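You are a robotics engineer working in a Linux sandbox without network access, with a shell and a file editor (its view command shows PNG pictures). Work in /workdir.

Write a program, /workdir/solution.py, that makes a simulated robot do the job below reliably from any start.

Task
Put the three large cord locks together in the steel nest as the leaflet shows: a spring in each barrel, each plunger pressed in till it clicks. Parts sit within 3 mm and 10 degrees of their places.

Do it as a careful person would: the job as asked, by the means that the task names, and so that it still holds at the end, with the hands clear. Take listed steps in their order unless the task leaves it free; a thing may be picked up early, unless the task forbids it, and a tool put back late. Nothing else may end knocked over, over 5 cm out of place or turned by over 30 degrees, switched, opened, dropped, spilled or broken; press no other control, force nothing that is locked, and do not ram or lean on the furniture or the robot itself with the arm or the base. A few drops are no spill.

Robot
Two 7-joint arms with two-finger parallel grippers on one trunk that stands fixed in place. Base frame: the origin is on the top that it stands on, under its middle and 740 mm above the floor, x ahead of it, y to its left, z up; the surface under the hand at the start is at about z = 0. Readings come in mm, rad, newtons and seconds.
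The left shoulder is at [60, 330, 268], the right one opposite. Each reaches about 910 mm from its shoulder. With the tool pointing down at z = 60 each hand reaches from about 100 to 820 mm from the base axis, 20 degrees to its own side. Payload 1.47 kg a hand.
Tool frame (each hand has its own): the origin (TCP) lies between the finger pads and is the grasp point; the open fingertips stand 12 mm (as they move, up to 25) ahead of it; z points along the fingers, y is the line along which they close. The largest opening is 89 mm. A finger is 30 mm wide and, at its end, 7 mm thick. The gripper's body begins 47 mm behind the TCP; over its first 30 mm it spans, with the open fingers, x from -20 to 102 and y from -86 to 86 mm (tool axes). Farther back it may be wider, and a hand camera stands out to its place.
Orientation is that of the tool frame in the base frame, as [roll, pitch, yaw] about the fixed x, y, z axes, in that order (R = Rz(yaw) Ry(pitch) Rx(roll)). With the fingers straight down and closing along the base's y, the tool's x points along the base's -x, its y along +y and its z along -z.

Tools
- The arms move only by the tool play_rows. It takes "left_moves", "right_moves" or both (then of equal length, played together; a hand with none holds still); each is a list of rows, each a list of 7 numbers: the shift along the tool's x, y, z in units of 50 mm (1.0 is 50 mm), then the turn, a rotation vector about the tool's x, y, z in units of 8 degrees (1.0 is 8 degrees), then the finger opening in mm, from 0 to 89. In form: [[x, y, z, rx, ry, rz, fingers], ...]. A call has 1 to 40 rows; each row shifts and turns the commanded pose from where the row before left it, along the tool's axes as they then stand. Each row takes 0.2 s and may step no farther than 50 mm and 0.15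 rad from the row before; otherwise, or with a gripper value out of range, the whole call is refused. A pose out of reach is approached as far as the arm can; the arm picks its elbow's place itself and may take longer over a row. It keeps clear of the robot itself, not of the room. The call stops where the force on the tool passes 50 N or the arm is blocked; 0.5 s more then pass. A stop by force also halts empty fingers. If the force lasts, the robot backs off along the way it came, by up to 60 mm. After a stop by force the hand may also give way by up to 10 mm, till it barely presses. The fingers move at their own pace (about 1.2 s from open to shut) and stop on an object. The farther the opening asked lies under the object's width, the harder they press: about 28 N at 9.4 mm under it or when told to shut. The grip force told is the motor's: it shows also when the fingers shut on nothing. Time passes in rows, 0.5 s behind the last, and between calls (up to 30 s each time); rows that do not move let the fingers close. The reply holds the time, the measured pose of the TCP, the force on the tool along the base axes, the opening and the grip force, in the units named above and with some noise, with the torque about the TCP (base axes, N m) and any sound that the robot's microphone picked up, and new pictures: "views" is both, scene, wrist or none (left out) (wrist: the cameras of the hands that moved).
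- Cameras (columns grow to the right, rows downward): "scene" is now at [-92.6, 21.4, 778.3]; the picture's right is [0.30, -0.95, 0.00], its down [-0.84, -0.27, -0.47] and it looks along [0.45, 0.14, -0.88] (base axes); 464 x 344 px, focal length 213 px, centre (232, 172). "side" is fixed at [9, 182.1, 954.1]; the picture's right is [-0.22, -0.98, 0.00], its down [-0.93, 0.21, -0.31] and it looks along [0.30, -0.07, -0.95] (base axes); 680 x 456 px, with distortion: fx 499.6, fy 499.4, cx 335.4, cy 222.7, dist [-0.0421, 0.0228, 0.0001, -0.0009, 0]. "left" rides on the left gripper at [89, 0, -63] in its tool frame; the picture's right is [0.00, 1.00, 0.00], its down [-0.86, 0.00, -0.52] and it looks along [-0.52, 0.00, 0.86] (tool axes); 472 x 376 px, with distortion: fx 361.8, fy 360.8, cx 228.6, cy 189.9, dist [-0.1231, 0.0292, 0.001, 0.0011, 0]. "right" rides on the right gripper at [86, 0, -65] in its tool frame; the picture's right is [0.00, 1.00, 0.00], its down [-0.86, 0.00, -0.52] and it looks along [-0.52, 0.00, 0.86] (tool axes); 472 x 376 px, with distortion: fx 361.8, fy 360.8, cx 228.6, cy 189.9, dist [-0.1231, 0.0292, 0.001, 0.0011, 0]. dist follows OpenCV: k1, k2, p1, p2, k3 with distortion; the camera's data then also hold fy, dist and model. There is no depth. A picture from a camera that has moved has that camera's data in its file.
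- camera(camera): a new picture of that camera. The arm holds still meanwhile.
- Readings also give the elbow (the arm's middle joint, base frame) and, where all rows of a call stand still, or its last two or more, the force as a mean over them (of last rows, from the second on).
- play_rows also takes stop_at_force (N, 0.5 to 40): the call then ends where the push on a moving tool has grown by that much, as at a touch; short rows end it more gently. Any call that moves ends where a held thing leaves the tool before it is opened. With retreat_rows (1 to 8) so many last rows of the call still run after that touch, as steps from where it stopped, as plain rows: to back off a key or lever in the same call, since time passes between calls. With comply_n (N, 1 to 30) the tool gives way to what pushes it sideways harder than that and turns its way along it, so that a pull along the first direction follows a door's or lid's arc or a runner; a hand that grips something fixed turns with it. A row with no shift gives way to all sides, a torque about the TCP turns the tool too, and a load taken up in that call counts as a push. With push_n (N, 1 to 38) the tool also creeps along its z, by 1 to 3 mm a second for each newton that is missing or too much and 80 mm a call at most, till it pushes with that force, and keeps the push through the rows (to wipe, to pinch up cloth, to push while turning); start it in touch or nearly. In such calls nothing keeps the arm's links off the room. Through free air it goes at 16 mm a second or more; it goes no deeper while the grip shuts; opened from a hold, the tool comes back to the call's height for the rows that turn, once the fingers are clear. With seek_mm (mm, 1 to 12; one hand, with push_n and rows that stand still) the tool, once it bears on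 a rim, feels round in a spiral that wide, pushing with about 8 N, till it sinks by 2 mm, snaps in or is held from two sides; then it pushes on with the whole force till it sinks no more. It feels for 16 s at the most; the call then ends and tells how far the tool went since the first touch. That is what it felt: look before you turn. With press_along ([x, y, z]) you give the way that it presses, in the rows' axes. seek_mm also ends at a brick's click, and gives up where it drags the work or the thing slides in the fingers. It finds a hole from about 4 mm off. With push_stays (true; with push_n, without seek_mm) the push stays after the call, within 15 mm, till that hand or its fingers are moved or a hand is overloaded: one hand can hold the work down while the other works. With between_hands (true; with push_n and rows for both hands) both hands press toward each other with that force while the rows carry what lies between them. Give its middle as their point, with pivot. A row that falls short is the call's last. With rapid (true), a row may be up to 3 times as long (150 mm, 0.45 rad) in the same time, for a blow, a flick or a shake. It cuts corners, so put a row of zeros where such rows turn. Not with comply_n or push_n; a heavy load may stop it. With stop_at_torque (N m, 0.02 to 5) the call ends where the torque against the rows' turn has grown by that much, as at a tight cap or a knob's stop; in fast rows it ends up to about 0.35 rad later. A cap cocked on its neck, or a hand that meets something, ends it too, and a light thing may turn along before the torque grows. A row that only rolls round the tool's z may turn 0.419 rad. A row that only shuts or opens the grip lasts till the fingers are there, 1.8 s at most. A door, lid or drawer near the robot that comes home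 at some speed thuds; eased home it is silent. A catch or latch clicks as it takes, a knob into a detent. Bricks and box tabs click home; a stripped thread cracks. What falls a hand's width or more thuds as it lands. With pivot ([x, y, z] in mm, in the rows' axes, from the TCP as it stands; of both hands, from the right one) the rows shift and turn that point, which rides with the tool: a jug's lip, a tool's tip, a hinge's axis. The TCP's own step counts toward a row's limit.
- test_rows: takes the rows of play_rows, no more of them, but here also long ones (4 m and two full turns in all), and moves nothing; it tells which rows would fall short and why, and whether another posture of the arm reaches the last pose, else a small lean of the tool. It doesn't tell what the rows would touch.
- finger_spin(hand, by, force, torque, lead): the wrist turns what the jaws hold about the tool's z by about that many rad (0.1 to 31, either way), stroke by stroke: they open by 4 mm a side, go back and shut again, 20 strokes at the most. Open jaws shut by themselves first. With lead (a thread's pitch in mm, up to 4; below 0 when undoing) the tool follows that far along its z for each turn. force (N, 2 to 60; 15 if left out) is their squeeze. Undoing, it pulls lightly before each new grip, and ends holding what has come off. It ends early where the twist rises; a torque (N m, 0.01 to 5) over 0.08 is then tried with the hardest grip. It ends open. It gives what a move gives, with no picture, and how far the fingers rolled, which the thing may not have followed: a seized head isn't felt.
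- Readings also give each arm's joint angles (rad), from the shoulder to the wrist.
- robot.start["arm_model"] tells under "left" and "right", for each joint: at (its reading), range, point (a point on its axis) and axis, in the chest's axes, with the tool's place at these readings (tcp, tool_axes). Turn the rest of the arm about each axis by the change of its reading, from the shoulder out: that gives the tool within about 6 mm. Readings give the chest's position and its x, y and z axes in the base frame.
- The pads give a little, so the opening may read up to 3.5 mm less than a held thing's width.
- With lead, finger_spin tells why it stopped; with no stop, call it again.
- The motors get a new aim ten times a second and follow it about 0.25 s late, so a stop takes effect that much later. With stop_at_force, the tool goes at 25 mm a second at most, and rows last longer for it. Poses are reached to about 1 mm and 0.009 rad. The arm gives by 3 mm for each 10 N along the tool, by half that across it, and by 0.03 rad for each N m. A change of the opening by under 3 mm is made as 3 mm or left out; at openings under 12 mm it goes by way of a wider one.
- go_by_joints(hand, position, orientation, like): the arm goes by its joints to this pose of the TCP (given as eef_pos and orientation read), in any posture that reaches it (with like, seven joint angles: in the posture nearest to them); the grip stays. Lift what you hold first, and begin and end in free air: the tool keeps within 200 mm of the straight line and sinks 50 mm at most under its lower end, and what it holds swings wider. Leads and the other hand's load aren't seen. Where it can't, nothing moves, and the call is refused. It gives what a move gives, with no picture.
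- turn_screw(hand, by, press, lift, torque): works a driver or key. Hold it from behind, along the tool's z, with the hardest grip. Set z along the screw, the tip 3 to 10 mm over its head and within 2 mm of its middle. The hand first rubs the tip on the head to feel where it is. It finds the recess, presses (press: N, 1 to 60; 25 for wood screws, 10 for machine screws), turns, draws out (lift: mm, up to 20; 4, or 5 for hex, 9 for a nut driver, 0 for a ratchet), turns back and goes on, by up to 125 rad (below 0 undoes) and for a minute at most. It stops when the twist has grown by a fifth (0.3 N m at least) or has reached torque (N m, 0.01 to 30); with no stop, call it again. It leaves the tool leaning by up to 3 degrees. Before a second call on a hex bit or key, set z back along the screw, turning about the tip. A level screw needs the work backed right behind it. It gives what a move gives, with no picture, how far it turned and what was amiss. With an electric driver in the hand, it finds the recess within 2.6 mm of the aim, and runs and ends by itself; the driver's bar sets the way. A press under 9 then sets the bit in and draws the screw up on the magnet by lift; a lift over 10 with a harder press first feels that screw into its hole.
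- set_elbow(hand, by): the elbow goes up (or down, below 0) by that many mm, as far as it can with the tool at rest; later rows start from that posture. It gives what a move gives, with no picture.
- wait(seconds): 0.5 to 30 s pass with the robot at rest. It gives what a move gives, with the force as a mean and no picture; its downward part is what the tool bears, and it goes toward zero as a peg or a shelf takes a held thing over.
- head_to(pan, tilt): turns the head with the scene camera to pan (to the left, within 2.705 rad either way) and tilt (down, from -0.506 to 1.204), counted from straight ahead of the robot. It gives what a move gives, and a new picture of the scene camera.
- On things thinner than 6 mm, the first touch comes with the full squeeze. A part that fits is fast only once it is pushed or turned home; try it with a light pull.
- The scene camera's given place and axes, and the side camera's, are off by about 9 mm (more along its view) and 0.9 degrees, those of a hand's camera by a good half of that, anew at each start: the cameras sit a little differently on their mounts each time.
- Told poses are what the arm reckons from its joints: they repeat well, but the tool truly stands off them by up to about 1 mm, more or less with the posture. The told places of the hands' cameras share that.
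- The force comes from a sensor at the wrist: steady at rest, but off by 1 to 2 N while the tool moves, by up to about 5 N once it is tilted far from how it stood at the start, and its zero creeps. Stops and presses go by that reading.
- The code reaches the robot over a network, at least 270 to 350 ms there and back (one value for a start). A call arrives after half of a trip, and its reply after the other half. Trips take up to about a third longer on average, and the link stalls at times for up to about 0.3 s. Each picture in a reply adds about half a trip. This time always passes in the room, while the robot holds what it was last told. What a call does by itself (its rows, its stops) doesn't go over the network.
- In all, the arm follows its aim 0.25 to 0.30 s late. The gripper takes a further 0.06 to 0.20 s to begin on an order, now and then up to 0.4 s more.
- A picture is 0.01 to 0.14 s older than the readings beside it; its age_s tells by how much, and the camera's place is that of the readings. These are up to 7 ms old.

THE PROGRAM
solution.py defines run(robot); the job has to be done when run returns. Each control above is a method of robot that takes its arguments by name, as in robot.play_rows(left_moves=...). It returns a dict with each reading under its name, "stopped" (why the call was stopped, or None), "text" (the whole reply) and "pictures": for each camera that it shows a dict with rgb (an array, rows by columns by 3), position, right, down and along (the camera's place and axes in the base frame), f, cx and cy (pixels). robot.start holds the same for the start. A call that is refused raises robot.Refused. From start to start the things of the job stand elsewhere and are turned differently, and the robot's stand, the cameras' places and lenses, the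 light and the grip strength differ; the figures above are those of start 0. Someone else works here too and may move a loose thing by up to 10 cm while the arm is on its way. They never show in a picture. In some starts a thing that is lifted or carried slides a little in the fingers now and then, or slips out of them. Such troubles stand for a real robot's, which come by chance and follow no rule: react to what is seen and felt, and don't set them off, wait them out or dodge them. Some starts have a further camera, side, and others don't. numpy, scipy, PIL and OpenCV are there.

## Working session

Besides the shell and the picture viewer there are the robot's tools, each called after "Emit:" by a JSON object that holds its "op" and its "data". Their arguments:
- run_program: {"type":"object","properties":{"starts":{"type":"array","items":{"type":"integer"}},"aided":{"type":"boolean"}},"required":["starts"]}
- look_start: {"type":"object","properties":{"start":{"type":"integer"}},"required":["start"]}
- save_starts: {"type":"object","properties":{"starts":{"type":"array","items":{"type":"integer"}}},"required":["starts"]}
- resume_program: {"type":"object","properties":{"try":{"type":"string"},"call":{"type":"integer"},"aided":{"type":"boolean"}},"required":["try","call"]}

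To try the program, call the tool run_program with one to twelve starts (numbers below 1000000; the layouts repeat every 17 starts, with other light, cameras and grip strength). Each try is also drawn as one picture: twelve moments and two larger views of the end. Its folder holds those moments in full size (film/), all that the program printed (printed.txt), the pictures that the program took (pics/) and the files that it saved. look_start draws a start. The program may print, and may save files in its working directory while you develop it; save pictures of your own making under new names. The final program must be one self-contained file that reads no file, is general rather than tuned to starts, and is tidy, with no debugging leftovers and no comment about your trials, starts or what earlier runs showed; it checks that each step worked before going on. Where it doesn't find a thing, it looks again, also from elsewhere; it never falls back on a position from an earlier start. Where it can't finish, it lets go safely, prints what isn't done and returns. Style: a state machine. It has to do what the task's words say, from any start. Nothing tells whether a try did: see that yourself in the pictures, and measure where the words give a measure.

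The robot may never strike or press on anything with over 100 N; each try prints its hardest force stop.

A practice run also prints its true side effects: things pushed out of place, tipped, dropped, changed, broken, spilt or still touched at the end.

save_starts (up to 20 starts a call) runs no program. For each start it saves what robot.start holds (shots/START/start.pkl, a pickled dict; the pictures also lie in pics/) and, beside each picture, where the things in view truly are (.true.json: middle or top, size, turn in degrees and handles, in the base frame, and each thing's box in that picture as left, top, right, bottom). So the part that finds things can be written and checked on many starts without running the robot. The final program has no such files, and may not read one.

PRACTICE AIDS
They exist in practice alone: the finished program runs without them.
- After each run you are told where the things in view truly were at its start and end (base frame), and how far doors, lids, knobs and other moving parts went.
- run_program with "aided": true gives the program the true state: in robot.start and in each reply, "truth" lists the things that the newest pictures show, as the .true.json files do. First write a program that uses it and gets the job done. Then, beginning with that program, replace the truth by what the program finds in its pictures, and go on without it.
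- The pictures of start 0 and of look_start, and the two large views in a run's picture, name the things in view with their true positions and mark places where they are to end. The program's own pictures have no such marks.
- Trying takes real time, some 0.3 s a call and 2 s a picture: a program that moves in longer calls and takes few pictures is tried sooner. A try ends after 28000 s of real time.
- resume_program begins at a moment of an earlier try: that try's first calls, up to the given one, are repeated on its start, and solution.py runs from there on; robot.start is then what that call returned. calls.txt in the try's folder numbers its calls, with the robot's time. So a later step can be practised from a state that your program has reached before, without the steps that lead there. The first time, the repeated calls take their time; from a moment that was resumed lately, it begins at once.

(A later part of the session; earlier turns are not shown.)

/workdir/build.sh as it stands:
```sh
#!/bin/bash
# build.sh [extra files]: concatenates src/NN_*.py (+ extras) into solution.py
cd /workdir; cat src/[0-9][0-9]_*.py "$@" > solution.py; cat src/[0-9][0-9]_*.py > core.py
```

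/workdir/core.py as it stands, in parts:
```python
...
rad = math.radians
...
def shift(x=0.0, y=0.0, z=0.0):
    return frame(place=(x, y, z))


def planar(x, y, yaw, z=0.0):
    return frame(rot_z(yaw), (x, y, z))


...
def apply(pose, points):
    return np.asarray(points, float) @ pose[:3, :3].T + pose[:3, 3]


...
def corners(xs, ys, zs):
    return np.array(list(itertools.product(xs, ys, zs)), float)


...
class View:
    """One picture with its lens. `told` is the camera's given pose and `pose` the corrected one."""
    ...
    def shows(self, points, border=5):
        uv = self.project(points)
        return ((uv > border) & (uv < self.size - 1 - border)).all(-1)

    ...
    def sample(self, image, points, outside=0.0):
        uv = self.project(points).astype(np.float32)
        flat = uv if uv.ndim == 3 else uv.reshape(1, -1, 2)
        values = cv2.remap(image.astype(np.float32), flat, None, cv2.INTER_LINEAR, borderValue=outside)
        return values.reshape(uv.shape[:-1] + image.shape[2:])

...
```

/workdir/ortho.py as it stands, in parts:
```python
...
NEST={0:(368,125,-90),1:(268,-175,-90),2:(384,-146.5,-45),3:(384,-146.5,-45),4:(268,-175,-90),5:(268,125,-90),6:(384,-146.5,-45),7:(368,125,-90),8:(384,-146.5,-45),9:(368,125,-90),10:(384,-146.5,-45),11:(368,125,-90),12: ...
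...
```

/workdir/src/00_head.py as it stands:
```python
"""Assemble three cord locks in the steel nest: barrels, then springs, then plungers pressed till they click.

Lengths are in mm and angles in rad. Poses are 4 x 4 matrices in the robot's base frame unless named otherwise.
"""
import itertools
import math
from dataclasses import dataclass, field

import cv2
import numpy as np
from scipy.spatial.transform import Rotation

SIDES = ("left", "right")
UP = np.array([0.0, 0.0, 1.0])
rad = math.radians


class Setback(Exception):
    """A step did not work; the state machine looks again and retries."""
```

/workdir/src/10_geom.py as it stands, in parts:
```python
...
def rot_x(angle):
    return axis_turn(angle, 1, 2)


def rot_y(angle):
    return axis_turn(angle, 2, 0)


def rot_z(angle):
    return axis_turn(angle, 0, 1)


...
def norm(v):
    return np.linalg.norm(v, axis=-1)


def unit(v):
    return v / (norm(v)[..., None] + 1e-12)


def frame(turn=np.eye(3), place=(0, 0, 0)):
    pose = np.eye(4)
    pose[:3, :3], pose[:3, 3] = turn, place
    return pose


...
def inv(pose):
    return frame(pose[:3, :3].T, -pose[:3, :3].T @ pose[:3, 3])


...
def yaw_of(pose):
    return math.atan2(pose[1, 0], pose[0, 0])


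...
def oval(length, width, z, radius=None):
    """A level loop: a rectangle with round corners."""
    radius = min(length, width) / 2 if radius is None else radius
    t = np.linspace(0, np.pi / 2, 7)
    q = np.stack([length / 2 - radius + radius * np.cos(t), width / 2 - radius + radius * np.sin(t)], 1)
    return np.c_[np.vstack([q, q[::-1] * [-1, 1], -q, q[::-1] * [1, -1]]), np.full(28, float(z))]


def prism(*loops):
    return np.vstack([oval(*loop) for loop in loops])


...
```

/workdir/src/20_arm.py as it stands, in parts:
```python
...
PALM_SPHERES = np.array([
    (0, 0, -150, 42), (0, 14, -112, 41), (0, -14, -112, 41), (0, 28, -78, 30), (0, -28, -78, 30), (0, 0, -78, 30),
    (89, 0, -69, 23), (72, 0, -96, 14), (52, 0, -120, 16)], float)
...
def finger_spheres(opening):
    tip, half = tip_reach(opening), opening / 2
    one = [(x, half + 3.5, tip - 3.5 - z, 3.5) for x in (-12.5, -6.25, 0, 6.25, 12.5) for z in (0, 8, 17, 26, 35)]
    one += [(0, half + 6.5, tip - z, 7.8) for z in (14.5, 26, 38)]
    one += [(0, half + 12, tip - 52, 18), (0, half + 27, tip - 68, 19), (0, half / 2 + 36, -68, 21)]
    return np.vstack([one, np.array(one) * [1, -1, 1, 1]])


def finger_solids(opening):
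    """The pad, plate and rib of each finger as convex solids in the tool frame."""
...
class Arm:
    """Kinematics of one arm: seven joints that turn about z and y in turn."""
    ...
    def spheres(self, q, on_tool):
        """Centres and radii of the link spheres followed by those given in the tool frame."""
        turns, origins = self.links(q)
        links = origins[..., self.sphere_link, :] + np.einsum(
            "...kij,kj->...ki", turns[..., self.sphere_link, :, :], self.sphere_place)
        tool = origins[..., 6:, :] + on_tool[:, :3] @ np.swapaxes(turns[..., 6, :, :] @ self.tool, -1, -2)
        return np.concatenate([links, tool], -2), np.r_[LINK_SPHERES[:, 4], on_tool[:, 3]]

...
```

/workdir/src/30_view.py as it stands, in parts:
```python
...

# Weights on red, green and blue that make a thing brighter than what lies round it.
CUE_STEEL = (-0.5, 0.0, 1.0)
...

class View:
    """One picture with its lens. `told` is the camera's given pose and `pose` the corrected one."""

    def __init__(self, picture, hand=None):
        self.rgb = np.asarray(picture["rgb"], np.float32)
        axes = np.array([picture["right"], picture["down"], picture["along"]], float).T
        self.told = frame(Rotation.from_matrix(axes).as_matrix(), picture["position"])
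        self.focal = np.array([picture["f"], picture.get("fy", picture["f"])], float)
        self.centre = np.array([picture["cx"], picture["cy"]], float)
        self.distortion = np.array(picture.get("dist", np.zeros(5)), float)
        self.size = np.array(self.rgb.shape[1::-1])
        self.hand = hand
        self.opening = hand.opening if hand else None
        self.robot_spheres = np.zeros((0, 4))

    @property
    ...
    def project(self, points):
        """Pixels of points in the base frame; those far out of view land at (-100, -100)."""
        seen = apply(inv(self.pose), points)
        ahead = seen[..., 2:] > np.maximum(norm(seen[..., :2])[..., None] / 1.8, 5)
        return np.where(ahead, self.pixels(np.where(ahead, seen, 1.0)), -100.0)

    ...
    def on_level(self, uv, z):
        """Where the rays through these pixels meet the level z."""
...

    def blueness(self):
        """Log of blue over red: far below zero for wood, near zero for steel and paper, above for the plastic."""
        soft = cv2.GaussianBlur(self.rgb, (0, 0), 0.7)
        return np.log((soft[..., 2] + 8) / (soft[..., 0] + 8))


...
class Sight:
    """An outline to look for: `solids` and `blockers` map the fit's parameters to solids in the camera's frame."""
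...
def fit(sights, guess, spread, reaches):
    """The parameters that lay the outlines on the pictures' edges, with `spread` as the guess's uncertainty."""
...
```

View /workdir/v/m.png

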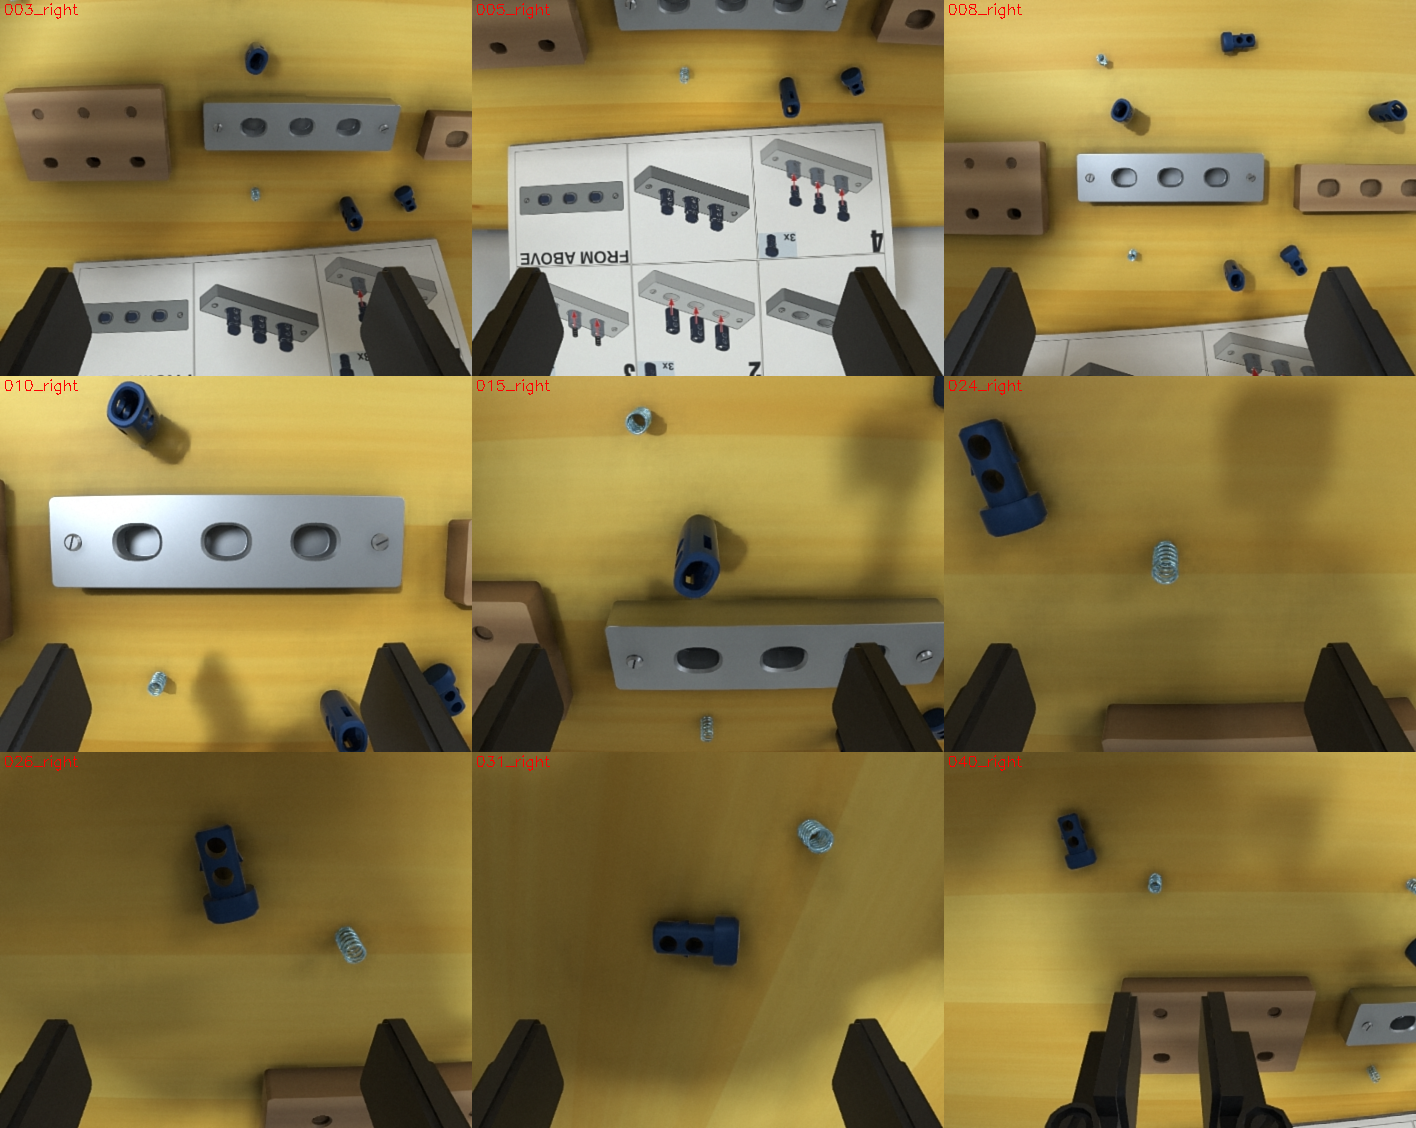

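```bash
cd /workdir
cat > stats.py <<'E'
import pickle,json,glob,numpy as np,cv2
from core import *
from ortho import NEST
def truth(i):
    th={}
    for f in glob.glob(f'shots/{i}/pics/*.true.json'):
        for t in json.load(open(f))['things']:
            th[(t['name'],tuple(t['centre']))]=t
    return list(th.values())
def nest_true(i):
    x,y,a=NEST[i%17]; return planar(x,y,rad(a))@shift(0,-10,0)
if __name__=='__main__':
  np.set_printoptions(precision=2,suppress=True,linewidth=200)
  for i in range(0,37):
    s=pickle.load(open(f'shots/{i}/start.pkl','rb')); N=nest_true(i)
    for c in ('scene','left','right'):
        v=View(s['pictures'][c]); L=np.log(cv2.GaussianBlur(v.rgb,(0,0),0.7)+8)
        def at(P):
            P=P[v.shows(P)]
            if len(P)<3: return None
            l=np.median(v.sample(L,P),0); return '%3d %5.2f %5.2f'%(np.exp(l[1])-8,l[2]-l[1],l[0]-l[1])
        g=corners(np.linspace(-300,300,20),np.linspace(-150,-50,6),[0])
        o={'tab':at(apply(N,g)),'nest':at(apply(N,corners([-65,-21,21,65],[-8,0,8],[20])))}
        for t in truth(i):
            if t['name']=='plunger rack': o['rack']=at(apply(planar(*t['centre'][:2],rad(t['yaw'])),corners(np.linspace(-50,50,8),[-10,0,10],[18])))
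        if o['nest']: print(i,c,' | '.join(f'{k} {x}' for k,x in o.items()))
E
python3 stats.py
```

```text
0 scene tab 144 -0.74  0.18 | nest 100 -0.02 -0.00 | rack  92 -0.30  0.24
1 scene tab 145 -0.71  0.16 | nest 102 -0.02 -0.01 | rack  86 -0.32  0.20
2 scene tab 129 -0.72  0.19 | nest  70 -0.22  0.03 | rack 132 -0.33  0.19
3 scene tab 115 -0.78  0.22 | nest 110 -0.09  0.02 | rack 112 -0.35  0.26
3 left tab None | nest 242 -0.03  0.02 | rack 133 -0.28  0.25
4 scene tab  80 -0.78  0.19 | nest  69 -0.11  0.02 | rack 115 -0.37  0.14
5 scene tab 163 -0.73  0.17 | nest 125 -0.04 -0.02 | rack 112 -0.35  0.22
6 scene tab 121 -0.61  0.13 | nest 133  0.08 -0.08 | rack 129 -0.23  0.15
6 left tab 117 -0.57  0.15 | nest 246  0.03 -0.05 | rack 139 -0.21  0.16
7 scene tab 137 -0.73  0.14 | nest  93 -0.46  0.15 | rack  91 -0.30  0.21
8 scene tab 142 -0.64  0.14 | nest 154  0.02 -0.03 | rack 128 -0.27  0.16
9 scene tab 140 -0.77  0.15 | nest  95 -0.03 -0.03 | rack  69 -0.32  0.19
9 right tab None | nest 138 -0.01 -0.02 | rack  95 -0.35  0.22
10 scene tab 116 -0.73  0.27 | nest  94 -0.05  0.05 | rack 131 -0.35  0.28
10 left tab None | nest 234  0.05 -0.05 | rack None
11 scene tab 167 -0.73  0.17 | nest 118  0.01 -0.03 | rack  91 -0.32  0.22
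11 right tab None | nest 185 -0.01 -0.02 | rack 119 -0.34  0.24
12 scene tab 147 -0.72  0.18 | nest 105  0.03 -0.01 | rack  99 -0.28  0.23
13 scene tab 158 -0.76  0.19 | nest 103 -0.01 -0.02 | rack 114 -0.32  0.22
13 left tab None | nest 152  0.03 -0.11 | rack None
14 scene tab 230 -0.52  0.04 | nest 192 -0.28  0.01 | rack 184 -0.27  0.12
14 left tab None | nest 249  0.01 -0.03 | rack None
14 right tab 185 -0.64  0.13 | nest 109  0.00 -0.04 | rack 133 -0.31  0.19
15 scene tab 181 -0.66  0.16 | nest 112 -0.01  0.00 | rack  95 -0.31  0.23
15 left tab None | nest 136  0.09 -0.06 | rack None
16 scene tab 138 -0.73  0.05 | nest 127  0.00 -0.04 | rack 154  0.01 -0.03
17 scene tab 170 -0.77  0.19 | nest 113 -0.14  0.03 | rack  92 -0.32  0.22
17 left tab 178 -0.72  0.20 | nest 157 -0.01  0.00 | rack None
17 right tab None | nest 152 -0.01 -0.03 | rack  96 -0.35  0.23
18 scene tab 153 -0.75  0.13 | nest 119 -0.04 -0.03 | rack  97 -0.34  0.20
19 scene tab 155 -0.71  0.20 | nest 172  0.01 -0.00 | rack 193 -0.29  0.20
19 left tab  68 -0.75  0.22 | nest 202  0.01 -0.02 | rack 117 -0.29  0.19
20 scene tab 172 -0.66  0.14 | nest 157  0.03 -0.06 | rack 134 -0.30  0.17
20 left tab 167 -0.59  0.15 | nest 226  0.01 -0.04 | rack 127 -0.28  0.18
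21 scene tab 104 -0.78  0.25 | nest 103 -0.05  0.02 | rack 161 -0.17  0.10
22 scene tab 195 -0.76  0.16 | nest 126 -0.08 -0.03 | rack 115 -0.37  0.22
23 scene tab 126 -0.76  0.19 | nest 144 -0.00 -0.02 | rack 146 -0.32  0.21
23 left tab None | nest 254  0.00 -0.00 | rack 152 -0.31  0.18
23 right tab 177 -0.74  0.14 | nest 124 -0.03 -0.06 | rack 131 -0.35  0.18
24 scene tab 159 -0.71  0.13 | nest 111 -0.10 -0.04 | rack 107 -0.31  0.19
24 left tab None | nest 190  0.04 -0.03 | rack None
25 scene tab 134 -0.74  0.16 | nest 118 -0.02 -0.05 | rack 139 -0.33  0.17
25 left tab 118 -0.77  0.17 | nest 223  0.03 -0.09 | rack 139 -0.28  0.14
26 scene tab 177 -0.70  0.17 | nest 119 -0.05 -0.00 | rack  90 -0.29  0.21
26 left tab None | nest 187  0.07 -0.05 | rack None
26 right tab None | nest 159  0.04 -0.06 | rack 135 -0.28  0.17
27 scene tab 120 -0.74  0.17 | nest 104 -0.00 -0.05 | rack 111 -0.31  0.20
27 left tab None | nest 230  0.02 -0.05 | rack 104 -0.27  0.18
28 scene tab 178 -0.74  0.18 | nest 123 -0.01 -0.01 | rack 121 -0.33  0.23
29 scene tab 155 -0.74  0.16 | nest 112 -0.00 -0.05 | rack 101 -0.33  0.19
30 scene tab 175 -0.76  0.20 | nest 118 -0.02 -0.00 | rack 122 -0.33  0.22
30 left tab 169 -0.74  0.18 | nest 155 -0.00 -0.03 | rack None
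31 scene tab 153 -0.67  0.15 | nest 134  0.04 -0.05 | rack 118 -0.30  0.19
31 right tab 149 -0.69  0.15 | nest 104 -0.01 -0.04 | rack 113 -0.32  0.19
32 scene tab 181 -0.70  0.18 | nest  91 -0.14  0.02 | rack 161 -0.33  0.19
32 left tab None | nest  64 -0.07 -0.04 | rack None
32 right tab 198 -0.71  0.14 | nest  96 -0.06 -0.03 | rack 151 -0.35  0.19
33 scene tab 135 -0.74  0.08 | nest 103 -0.04 -0.02 | rack 154  0.00 -0.02
34 scene tab 167 -0.76  0.14 | nest 100 -0.06 -0.01 | rack 111 -0.33  0.18
34 left tab 179 -0.66  0.15 | nest 176  0.03 -0.03 | rack None
35 scene tab 140 -0.61  0.02 | nest 101 -0.28  0.05 | rack  56 -0.27  0.20
36 scene tab 138 -0.76  0.29 | nest  85 -0.12  0.14 | rack 157 -0.37  0.30
36 left tab  97 -0.76  0.19 | nest  94 -0.06 -0.01 | rack 165 -0.28  0.16
```

```bash
cd /workdir && cat > trunk.py <<'E'
from stats import *
ims=[]
for i in (0,1,2,5,16,14):
    s=pickle.load(open(f'shots/{i}/start.pkl','rb'))
    for c in ('side','scene'):
        v=View(s['pictures'][c]); k=4 if c=='scene' else 2.4; h=int(150/k); 
        u=v.project(np.array([20.,0,60])); M=np.array([[k,0,150-k*u[0]],[0,k,150-k*u[1]]])
        im=cv2.warpAffine((255*(v.rgb/255)**0.6).astype(np.uint8)[...,::-1],M,(300,300),flags=cv2.INTER_CUBIC)
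        def line(P,col):
            q=(v.project(np.array(P,float))*k+M[:,2]).astype(np.int32); cv2.polylines(im,[q],False,col,1)
        line([[0,0,0],[0,0,400]],(0,0,255)); line([[0,0,0],[100,0,0]],(0,255,0))
        for z in (100,200,300): line([[0,-8,z],[0,8,z]],(0,0,255)); line([[-8,0,z],[8,0,z]],(0,0,255))
        ims.append(im)
cv2.imwrite('v/m.png',np.vstack([np.hstack(ims[j:j+4]) for j in (0,4,8)]))
E
python3 trunk.py
```

```text
(no output)
```

View /workdir/v/m.png

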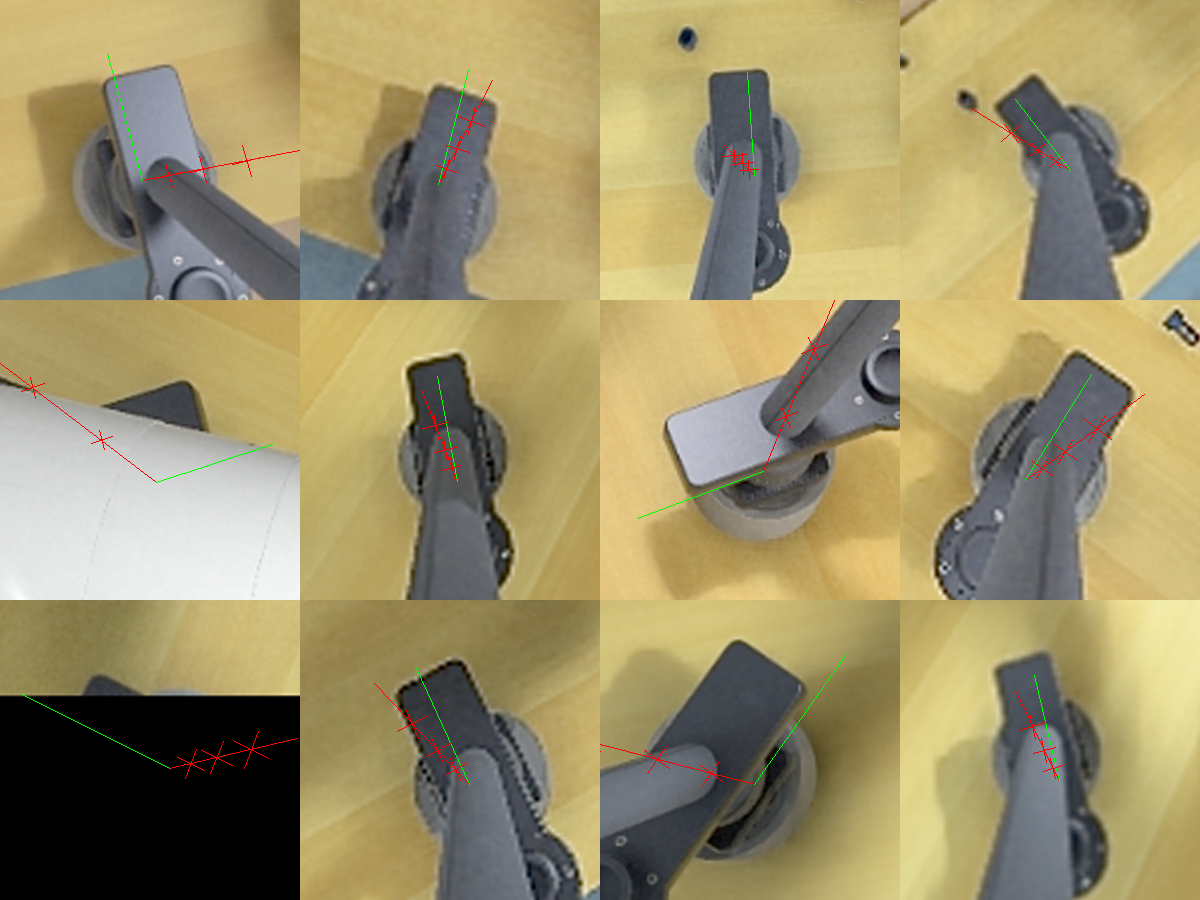

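```bash
cd /workdir && cat > src/25_shapes.py <<'E'
# ---------------------------------------------------------------- the parts and the obstacles

NEST_LENGTH, NEST_WIDTH, NEST_TOP = 169.3, 43.7, 20.0
POCKET_PITCH, POCKET_FLOOR = 42.0, 6.0
RACK_TOP = 18.0
LEAFLET_WIDTH, LEAFLET_HEIGHT, LEAFLET_DEPTH, LEAFLET_LEAN = 420.0, 265.0, 193.0, rad(30)


class Box:
    """An obstacle, with the margin to keep from it."""

    def __init__(self, pose, xs, ys, zs, margin):
        self.corners = apply(pose, corners(xs, ys, zs))
        self.pose = frame(pose[:3, :3], self.corners.mean(0))
        self.half, self.margin = np.ptp([xs, ys, zs], axis=1) / 2, margin


def centred(size):
    return -size / 2, size / 2


class Obstacles:
    def __init__(self, boxes, spheres=np.zeros((0, 4))):
        backs = [inv(box.pose) for box in boxes] + [shift(*-sphere[:3]) for sphere in spheres]
        self.backs = np.vstack([back[:3] for back in backs])
        self.halves = np.vstack([[box.half for box in boxes], np.zeros((len(spheres), 3))]).ravel()
        self.margins = np.r_[[box.margin for box in boxes], spheres[:, 3]]

    def room(self, centres, radii):
        """The least gap between a set of spheres and the obstacles, margins taken off."""
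        outside = np.maximum(np.abs(centres @ self.backs[:, :3].T + self.backs[:, 3]) - self.halves, 0) ** 2
        gaps = np.sqrt(outside[..., 0::3] + outside[..., 1::3] + outside[..., 2::3]) - self.margins
        return (gaps.min(-1) - radii).min(-1)


class Shape:
    """A kind of part. Its frame has the foot at the origin, z up as assembled and x along the oval's length."""

    def __init__(self, name, solids, cue, bite, station, slopes):
        self.name, self.solids, self.cue = name, solids, cue
        self.bite = bite          # how far the fingers reach down a standing part
        self.station = station    # how far from its top a lying part is pinched
        points = np.vstack(solids)
        self.length, self.width, self.height = np.ptp(points, axis=0)
        turns = {"upright": np.eye(3), "inverted": rot_x(np.pi),
                 "flat": rot_y(np.pi / 2 - slopes[0]) @ rot_z(np.pi / 2), "edge": rot_y(np.pi / 2 - slopes[1])}
        self.rests = {}
        for rest, turn in turns.items():
            middle = turn @ UP * self.height / 2
            self.rests[rest] = frame(turn, (-middle[0], -middle[1], -(points @ turn.T)[:, 2].min()))

    def at(self, pose):
        return [apply(pose, solid) for solid in self.solids]

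    def box(self, pose, margin=1.0):
        return Box(pose, centred(self.length), centred(self.width), (0, self.height), margin)


BARREL = Shape("barrel", [prism((17.9, 12.4, 0, 5.8), (19.9, 14.4, 1, 6.8), (19.9, 14.4, 35.7, 6.8))],
               CUE_BLUE, bite=11.0, station=5.0, slopes=(0, 0))
SPRING = Shape("spring", [prism((7.8, 7.8, 0), (7.8, 7.8, 13.6))], CUE_STEEL, bite=6.0, station=2.5, slopes=(0, 0))
PLUNGER = Shape("plunger", [prism((9.1, 5.6, 0, 2.3), (11.7, 8.2, 1.3, 3.6), (11.7, 8.2, 22.3, 3.6)),
                            prism((18, 13.2, 22.3, 6.4), (18, 13.2, 29.6, 6.4), (16, 11.2, 30.6, 5.4))],
                CUE_BLUE, bite=7.5, station=5.3, slopes=(rad(6), rad(8)))
LEAFLET_ORDER = (BARREL, SPRING, PLUNGER)
MOUTH = POCKET_FLOOR + BARREL.height


@dataclass(eq=False)
class Part:
    """A loose part: how it rests and where. A lying part's top points along the x of its spot."""
    shape: Shape
    rest: str
    spot: np.ndarray
    seen_from: float = math.inf
    ends_known: bool = False

    @property
    def pose(self):
        return self.spot @ self.shape.rests[self.rest]

    @property
    def solids(self):
        return self.shape.at(self.pose)

    @property
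    def middle(self):
        return apply(self.pose, UP * self.shape.height / 2)

    @property
    def lying(self):
        return self.rest in ("flat", "edge")

    def __str__(self):
        return f"{self.shape.name} ({self.rest}) at ({self.spot[0, 3]:.0f}, {self.spot[1, 3]:.0f})"


TRUNK = [Box(np.eye(4), centred(112), centred(112), (0, 60), 5), Box(np.eye(4), (-115, 90), centred(56), (60, 112), 8),
         Box(np.eye(4), (-130, 22), centred(56), (112, 900), 15)]
TABLE = Box(np.eye(4), centred(4000), centred(4000), (-500, 0), 0)


def nest_solid(pose, bottom=0.0):
    return apply(pose, prism((NEST_LENGTH, NEST_WIDTH, bottom, 3.2), (NEST_LENGTH, NEST_WIDTH, NEST_TOP, 3.2)))


def leaflet_panels(pose, margin=6.0):
    """The two sides of the folded card; the pose lies on the middle of its front foot."""
    ridge = LEAFLET_HEIGHT * math.tan(LEAFLET_LEAN)
    back_lean = math.atan2(LEAFLET_DEPTH - ridge, LEAFLET_HEIGHT)
    return [Box(pose @ frame(rot_x(-lean), (0, foot, 0)), centred(LEAFLET_WIDTH), (0, 1),
                (0, LEAFLET_HEIGHT / math.cos(lean)), margin)
            for foot, lean in ((0, LEAFLET_LEAN), (LEAFLET_DEPTH, -back_lean))]


E
python3 - <<'E'
import re
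s=open('/workdir/src/30_view.py').read()
s=s.replace('''        self.robot_spheres = np.zeros((0, 4))
''','''        self.robot_solids = []
''')
s=s.replace('''    def blueness(self):
        """Log of blue over red: far below zero for wood, near zero for steel and paper, above for the plastic."""
        soft = cv2.GaussianBlur(self.rgb, (0, 0), 0.7)
        return np.log((soft[..., 2] + 8) / (soft[..., 0] + 8))
''','''    @cached_property
    def tones(self):
        """Logs of blue over green, red over green and green, each less that of the table's wood."""
        r, g, b = np.log(cv2.GaussianBlur(self.rgb, (0, 0), 0.7) + 8).transpose(2, 0, 1)
        tones = np.dstack([b - g, r - g, g])
        wood = (b - g < -0.45) & (r - g > 0)
        return tones - (np.median(tones[wood], 0) if wood.mean() > 0.02 else np.float32([-0.7, 0.17, 5.0]))
''')
open('/workdir/src/30_view.py','w').write(s)
s=open('/workdir/src/00_head.py').read()
s=s.replace('from dataclasses import dataclass, field','from dataclasses import dataclass, replace\nfrom functools import cached_property')
open('/workdir/src/00_head.py','w').write(s)
s=open('/workdir/src/30_view.py').read()
i=s.index('# Weights on red'); j=s.index('class View')
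cues=s[i:j]; open('/workdir/src/30_view.py','w').write(s[:i]+s[j:])
s=open('/workdir/src/25_shapes.py').read()
s=s.replace('rad(30)\n\n\n','rad(30)\n\n'+cues,1); open('/workdir/src/25_shapes.py','w').write(s)
E
./build.sh; cat > t1.py <<'E'
from stats import *
L=pickle.load(open('runs/003_start0/log.pkl','rb'))
ims=[]
for k in (3,4,6,10):
    v=View(L[k][2]['pictures']['right']); t=v.tones
    ims.append(np.hstack([v.rgb[...,::-1]]+[cv2.applyColorMap(np.clip(x,0,255).astype(np.uint8),cv2.COLORMAP_TURBO) for x in (t[...,0]*128+40,-t[...,1]*200+60,-t[...,2]*100+60)]))
cv2.imwrite('v/m.png',cv2.resize(np.vstack(ims),None,fx=.85,fy=.85))
E
python3 t1.py
```

```text
[ WARN:0@0.583] global loadsave.cpp:1063 imwrite_ Unsupported depth image for selected encoder is fallbacked to CV_8U.
```

View /workdir/v/m.png

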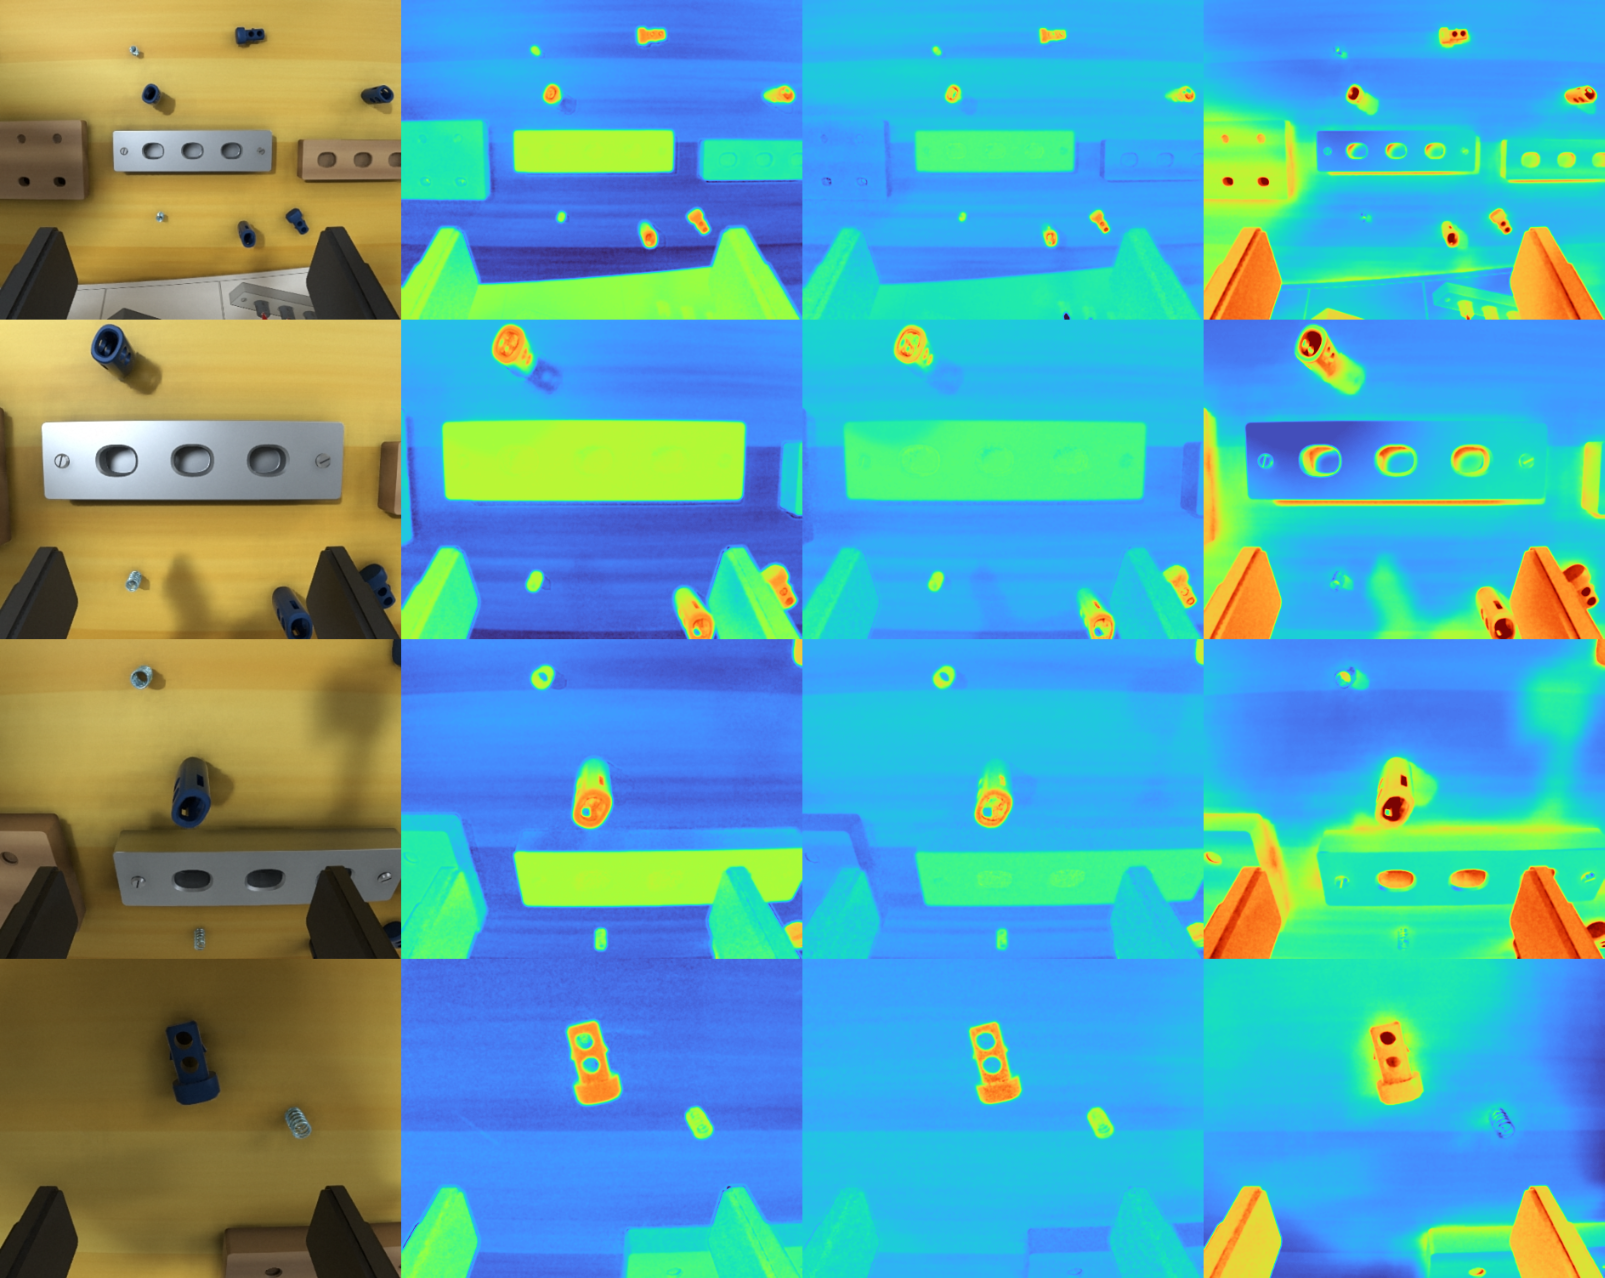

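```bash
cd /workdir && cat > src/40_find.py <<'E'
# ---------------------------------------------------------------- finding things

def ramp(values, middle, width):
    return np.clip((values - middle) / width, -1, 1)


def grid(origin, reach, step, z):
    """Points on a level square round a pose: rows run along its y and columns along its x."""
    x, y = np.meshgrid(*[np.arange(-reach, reach + 0.1, step)] * 2)
    return apply(origin, np.dstack([x, y, np.full_like(x, z)]))


def greyness(view):
    """+1 for steel or paper, -1 for wood and 0 where the robot hides the table."""
    grey = ramp(view.tones[..., 0] - 1.5 * view.tones[..., 1], 0.5, 0.3)
    return grey * ~view.mask(view.robot_solids, 1)


def find_oblong(views, origin, reach, step, z, inner, outer, yaws):
    """The best places for a grey oblong (x and y ranges) that has wood round it as far as `outer`, with scores."""
    points = grid(origin, reach, step, z)
    layers = np.array([view.sample(greyness(view), points) for view in views])
    plan = (layers.sum(0) / np.maximum((layers != 0).sum(0), 1)).astype(np.float32)
    best, best_yaw = np.full(plan.shape, -1.0), np.zeros(plan.shape)
    for yaw in yaws:
        x, y, _ = np.moveaxis(grid(planar(0, 0, -yaw), step * math.ceil(np.abs(outer).max() / step + 4), step, 0), 2, 0)
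        inside, near = ((x > xs[0]) & (x < xs[1]) & (y > ys[0]) & (y < ys[1]) for xs, ys in (inner, outer))
        ring = near & ~inside
        score = cv2.filter2D(plan, -1, (inside / inside.sum() - ring / ring.sum()) / 2, borderType=cv2.BORDER_CONSTANT)
        best_yaw[score > best] = yaw
        best = np.maximum(best, score)
    found = []
    for _ in range(3):
        cell = np.unravel_index(best.argmax(), best.shape)
        found.append((best[cell], planar(*points[cell][:2], yaw_of(origin) + best_yaw[cell])))
        best[norm(points - points[cell]) < 80] = -1
    return found


def find_nest(views, origin, reach, step):
    """Likely poses of the nest, each with its y pointing away from the robot."""
    inner, outer = ((centred(NEST_LENGTH + more), centred(NEST_WIDTH + more)) for more in (0, 36))
    found = find_oblong(views, origin, reach, step, NEST_TOP, inner, outer, np.radians(np.arange(0, 180, 4)))
    return [(score, pose if pose[:3, 1] @ pose[:3, 3] > 0 else pose @ planar(0, 0, np.pi)) for score, pose in found]


def table_extent(views, nest):
    """How far the wood is seen to reach from the nest: to the left, to the right and to the back."""
    step, reach = 10, 1100
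    points = grid(nest, reach, step, 0)
    wood, other = (np.sum([sign * view.sample(greyness(view), points) > 0.6 for view in views], 0) for sign in (-1, 1))
    _, labels, stats, _ = cv2.connectedComponentsWithStats(
        cv2.morphologyEx((wood > other).astype(np.uint8), cv2.MORPH_OPEN, np.ones((3, 3), np.uint8)))
    middle = reach // step
    table = np.isin(labels, [k for k in np.unique(labels[middle - 35:middle + 35, middle - 45:middle + 45]) if k])
    columns, rows = (np.nonzero(table.sum(axis) >= 6)[0] * step - reach for axis in (0, 1))
    return columns.min(), columns.max(), rows.max()


def nest_sight(view, to_camera, blockers):
    """The outline of the nest's top; `to_camera` maps the fit's parameters to the nest's pose before the camera."""
    top = oval(NEST_LENGTH, NEST_WIDTH, NEST_TOP, 3.2)
    hidden = [apply(inv(view.pose), solid) for solid in blockers]
    return Sight(view, CUE_STEEL, lambda x: [apply(to_camera(x), top)], lambda x: hidden)


def fit_leaflet(views, nest):
    """The pose of the leaflet's front foot behind the nest, or None."""
    inner, outer = (centred(LEAFLET_WIDTH), (0, 20)), (centred(LEAFLET_WIDTH + 120), (-20, 20))
    score, rough = find_oblong(views, nest @ shift(y=170), 450, 3, 0, inner, outer, np.radians(np.arange(-30, 31, 2)))[0]
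    panel = corners(centred(LEAFLET_WIDTH), [0], [0, 150]) @ rot_x(-LEAFLET_LEAN).T
    sights = [Sight(view, CUE_STEEL, lambda x, view=view: [apply(inv(view.pose) @ rough @ planar(*x), panel)],
                    lambda x, view=view: [apply(inv(view.pose), solid) for solid in view.finger_solids()])
              for view in views]
    fine = fit(sights, np.zeros(3), (15, 5, 0.04), (12, 8, 4, 2))
    return rough @ planar(*fine) if score > 0.45 else None


def settle(view, part, blockers):
    """Lay a resting part's outline on the picture's edges; gives the part and the share of the outline found."""
    to_camera, rest = inv(view.pose) @ part.spot, part.shape.rests[part.rest]
    hidden = [apply(inv(view.pose), solid) for solid in blockers]
    sight = Sight(view, part.shape.cue, lambda x: part.shape.at(to_camera @ planar(*x) @ rest), lambda x: hidden)
    distance = norm(view.pose[:3, 3] - part.middle)
    wide = 1.5 + 400 / distance
    x = fit([sight], np.zeros(3), (3, 3, 0.3), (wide, 0.7 * wide, 2, 1.5))
    return replace(part, spot=part.spot @ planar(*x), seen_from=distance), sight.match


def guesses(shapes):
    """Every way that such parts may rest, with a weight that favours the usual ones."""
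    usual = {(BARREL, "upright"), (SPRING, "upright"), (PLUNGER, "flat")}
    for shape in shapes:
        for rest in ("upright", "flat", "edge", "inverted")[:{SPRING: 2, BARREL: 3, PLUNGER: 4}[shape]]:
            span = 360 if shape is PLUNGER and rest in ("flat", "edge") else 180
            for yaw in range(0, 1 if (shape, rest) == (SPRING, "upright") else span, 15):
                yield shape, rest, rad(yaw), 1.0 if (shape, rest) in usual else 0.95


def identify(view, evidence, blob, shapes, blockers):
    """The resting part that best explains a blob. Evidence is +1 on parts, -1 on bare table and 0 where hidden."""
    rows, columns = np.nonzero(blob)
    centre, slack = np.array([columns.mean(), rows.mean()]), 4 + int(0.3 * max(np.ptp(rows), np.ptp(columns)))
    pad = 200 + slack
    padded = np.pad(evidence * ((evidence < 0) | blob), pad).astype(np.float32)
    best = {}
    for shape, rest, yaw, weight in guesses(shapes):
        level = Part(shape, rest, np.eye(4)).middle[2]
        part = Part(shape, rest, planar(*view.on_level(centre, level)[:2], yaw))
        mask = view.mask(part.solids).astype(np.uint8)
        x, y, w, h = cv2.boundingRect(mask)
        if w:
            window = padded[y + 200:y + h + pad + slack, x + 200:x + w + pad + slack]
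            scores = cv2.matchTemplate(window, mask[y:y + h, x:x + w].astype(np.float32), cv2.TM_CCORR)
            _, score, _, offset = cv2.minMaxLoc(scores)
            if score * weight > best.get((shape, rest), (0,))[0]:
                spot = planar(*view.on_level(centre + offset - slack, level)[:2], yaw)
                best[shape, rest] = score * weight, weight, replace(part, spot=spot)
    top, results = max((score for score, _, _ in best.values()), default=0), []
    for score, weight, part in best.values():
        if score > 0.8 * top:
            part, match = settle(view, part, blockers)
            cover = padded[pad:-pad, pad:-pad][view.mask(part.solids, 1 if part.seen_from > 250 else 0)]
            hits, misses = cover.clip(0, 1).sum(), -cover.clip(-1, 0).sum()
            results.append((weight * (hits / (evidence[blob].sum() + misses) + 0.3 * match),
                            hits / max(hits + misses, 1), (hits + misses) / max(len(cover), 1), part))
    return max(results, key=lambda result: result[0])[1:] if results else (0, 0, None)


E
./build.sh; cat > t2.py <<'E'
from stats import *
import time
def ball_solids(c,r):
    d=unit(np.array([p for p in itertools.product((-1,0,1),repeat=3) if any(p)],float))
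    return [ci+1.1*ri*d for ci,ri in zip(c,r)]
for i in range(37):
    s=pickle.load(open(f'shots/{i}/start.pkl','rb')); N=nest_true(i); t=time.time()
    v=View(s['pictures']['scene']); v.robot_solids=[b.corners for b in TRUNK[:2]]
    for h in SIDES:
        a=Arm(s,h); c,r=a.spheres(np.array(s[h+'_joint angles']),np.vstack([PALM_SPHERES,finger_spheres(89)[[25,27,28,29,30,56,58,59,60,61]]]))
        v.robot_solids+=ball_solids(c,r)
    f=find_nest([v],planar(350,0,0),600,4)
    e=inv(N)@f[0][1]
    print(i,np.round([x[0] for x in f],2),np.round(e[:2,3]),round(np.degrees(yaw_of(e))),table_extent([v],f[0][1]),round(time.time()-t,2))
E
python3 t2.py
```

```text
0 [0.85 0.5  0.47] [  1. -12.] -2 (np.int64(-620), np.int64(620), np.int64(400)) 0.53
1 [0.84 0.46 0.46] [9. 8.] 2 (np.int64(-610), np.int64(630), np.int64(390)) 0.51
2 [0.81 0.47 0.46] [22. 13.] 1 (np.int64(-620), np.int64(640), np.int64(400)) 0.53
3 [0.8  0.47 0.46] [ 5. -9.] 1 (np.int64(-620), np.int64(630), np.int64(400)) 0.49
4 [0.84 0.48 0.46] [17. -8.] -2 (np.int64(-620), np.int64(620), np.int64(390)) 0.49
5 [0.81 0.47 0.46] [1. 8.] -2 (np.int64(-580), np.int64(610), np.int64(400)) 0.5
6 [0.81 0.5  0.47] [-0.  8.] 1 (np.int64(-610), np.int64(610), np.int64(380)) 0.5
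7 [0.84 0.47 0.44] [ 9. 32.] -2 (np.int64(-620), np.int64(620), np.int64(410)) 0.5
8 [0.8  0.47 0.47] [  5. -15.] 1 (np.int64(-620), np.int64(630), np.int64(390)) 0.5
9 [0.83 0.43 0.43] [1. 4.] -2 (np.int64(-630), np.int64(610), np.int64(390)) 0.5
10 [0.8  0.49 0.46] [-17.  -4.] 1 (np.int64(-630), np.int64(620), np.int64(410)) 0.49
11 [0.84 0.44 0.44] [ 5. -4.] -2 (np.int64(-620), np.int64(620), np.int64(410)) 0.5
12 [0.81 0.44 0.44] [1. 0.] -2 (np.int64(-620), np.int64(610), np.int64(400)) 0.5
13 [0.86 0.46 0.45] [9. 4.] -2 (np.int64(-630), np.int64(620), np.int64(400)) 0.49
14 [0.79 0.45 0.45] [ 8. 22.] 1 (np.int64(-610), np.int64(630), np.int64(390)) 0.52
15 [0.82 0.47 0.45] [-6. -9.] 1 (np.int64(-620), np.int64(610), np.int64(400)) 0.51
16 [0.87 0.48 0.47] [ 7. -6.] 2 (np.int64(-610), np.int64(610), np.int64(380)) 0.51
17 [0.86 0.49 0.45] [13. 12.] 2 (np.int64(-620), np.int64(630), np.int64(400)) 0.52
18 [0.84 0.46 0.46] [13.  4.] -2 (np.int64(-620), np.int64(620), np.int64(400)) 0.56
19 [0.78 0.48 0.47] [8. 5.] 1 (np.int64(-610), np.int64(640), np.int64(400)) 0.51
20 [0.82 0.46 0.46] [ 5. -4.] 1 (np.int64(-610), np.int64(620), np.int64(400)) 0.52
21 [0.88 0.48 0.48] [-3.  0.] 2 (np.int64(-610), np.int64(600), np.int64(400)) 0.5
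22 [0.84 0.48 0.46] [-7.  8.] 2 (np.int64(-610), np.int64(620), np.int64(400)) 0.5
23 [0.81 0.51 0.47] [5. 2.] 1 (np.int64(-600), np.int64(620), np.int64(390)) 0.57
24 [0.85 0.52 0.45] [  9. -12.] -2 (np.int64(-610), np.int64(610), np.int64(390)) 0.54
25 [0.83 0.49 0.46] [-9. -1.] 1 (np.int64(-630), np.int64(610), np.int64(390)) 0.56
26 [0.83 0.47 0.44] [ -7. -12.] 2 (np.int64(-610), np.int64(610), np.int64(400)) 0.53
27 [0.82 0.48 0.47] [19. -1.] 1 (np.int64(-620), np.int64(620), np.int64(390)) 0.54
28 [0.82 0.44 0.43] [5. 4.] 2 (np.int64(-620), np.int64(640), np.int64(410)) 0.5
29 [0.82 0.45 0.45] [-3.  0.] 2 (np.int64(-610), np.int64(620), np.int64(390)) 0.52
30 [0.85 0.51 0.44] [5. 8.] -2 (np.int64(-620), np.int64(620), np.int64(400)) 0.51
31 [0.8  0.46 0.46] [2. 5.] 1 (np.int64(-630), np.int64(630), np.int64(400)) 0.53
32 [0.85 0.48 0.47] [-17.  13.] 1 (np.int64(-540), np.int64(630), np.int64(400)) 0.5
33 [0.84 0.46 0.46] [-13. -10.] -2 (np.int64(-640), np.int64(620), np.int64(390)) 0.5
34 [0.84 0.45 0.44] [ 9. 12.] 2 (np.int64(-600), np.int64(630), np.int64(400)) 0.49
35 [0.83 0.51 0.5 ] [ 1. 24.] 2 (np.int64(-630), np.int64(650), np.int64(400)) 0.49
36 [0.82 0.49 0.47] [-3. 10.] 1 (np.int64(-610), np.int64(640), np.int64(400)) 0.5
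```

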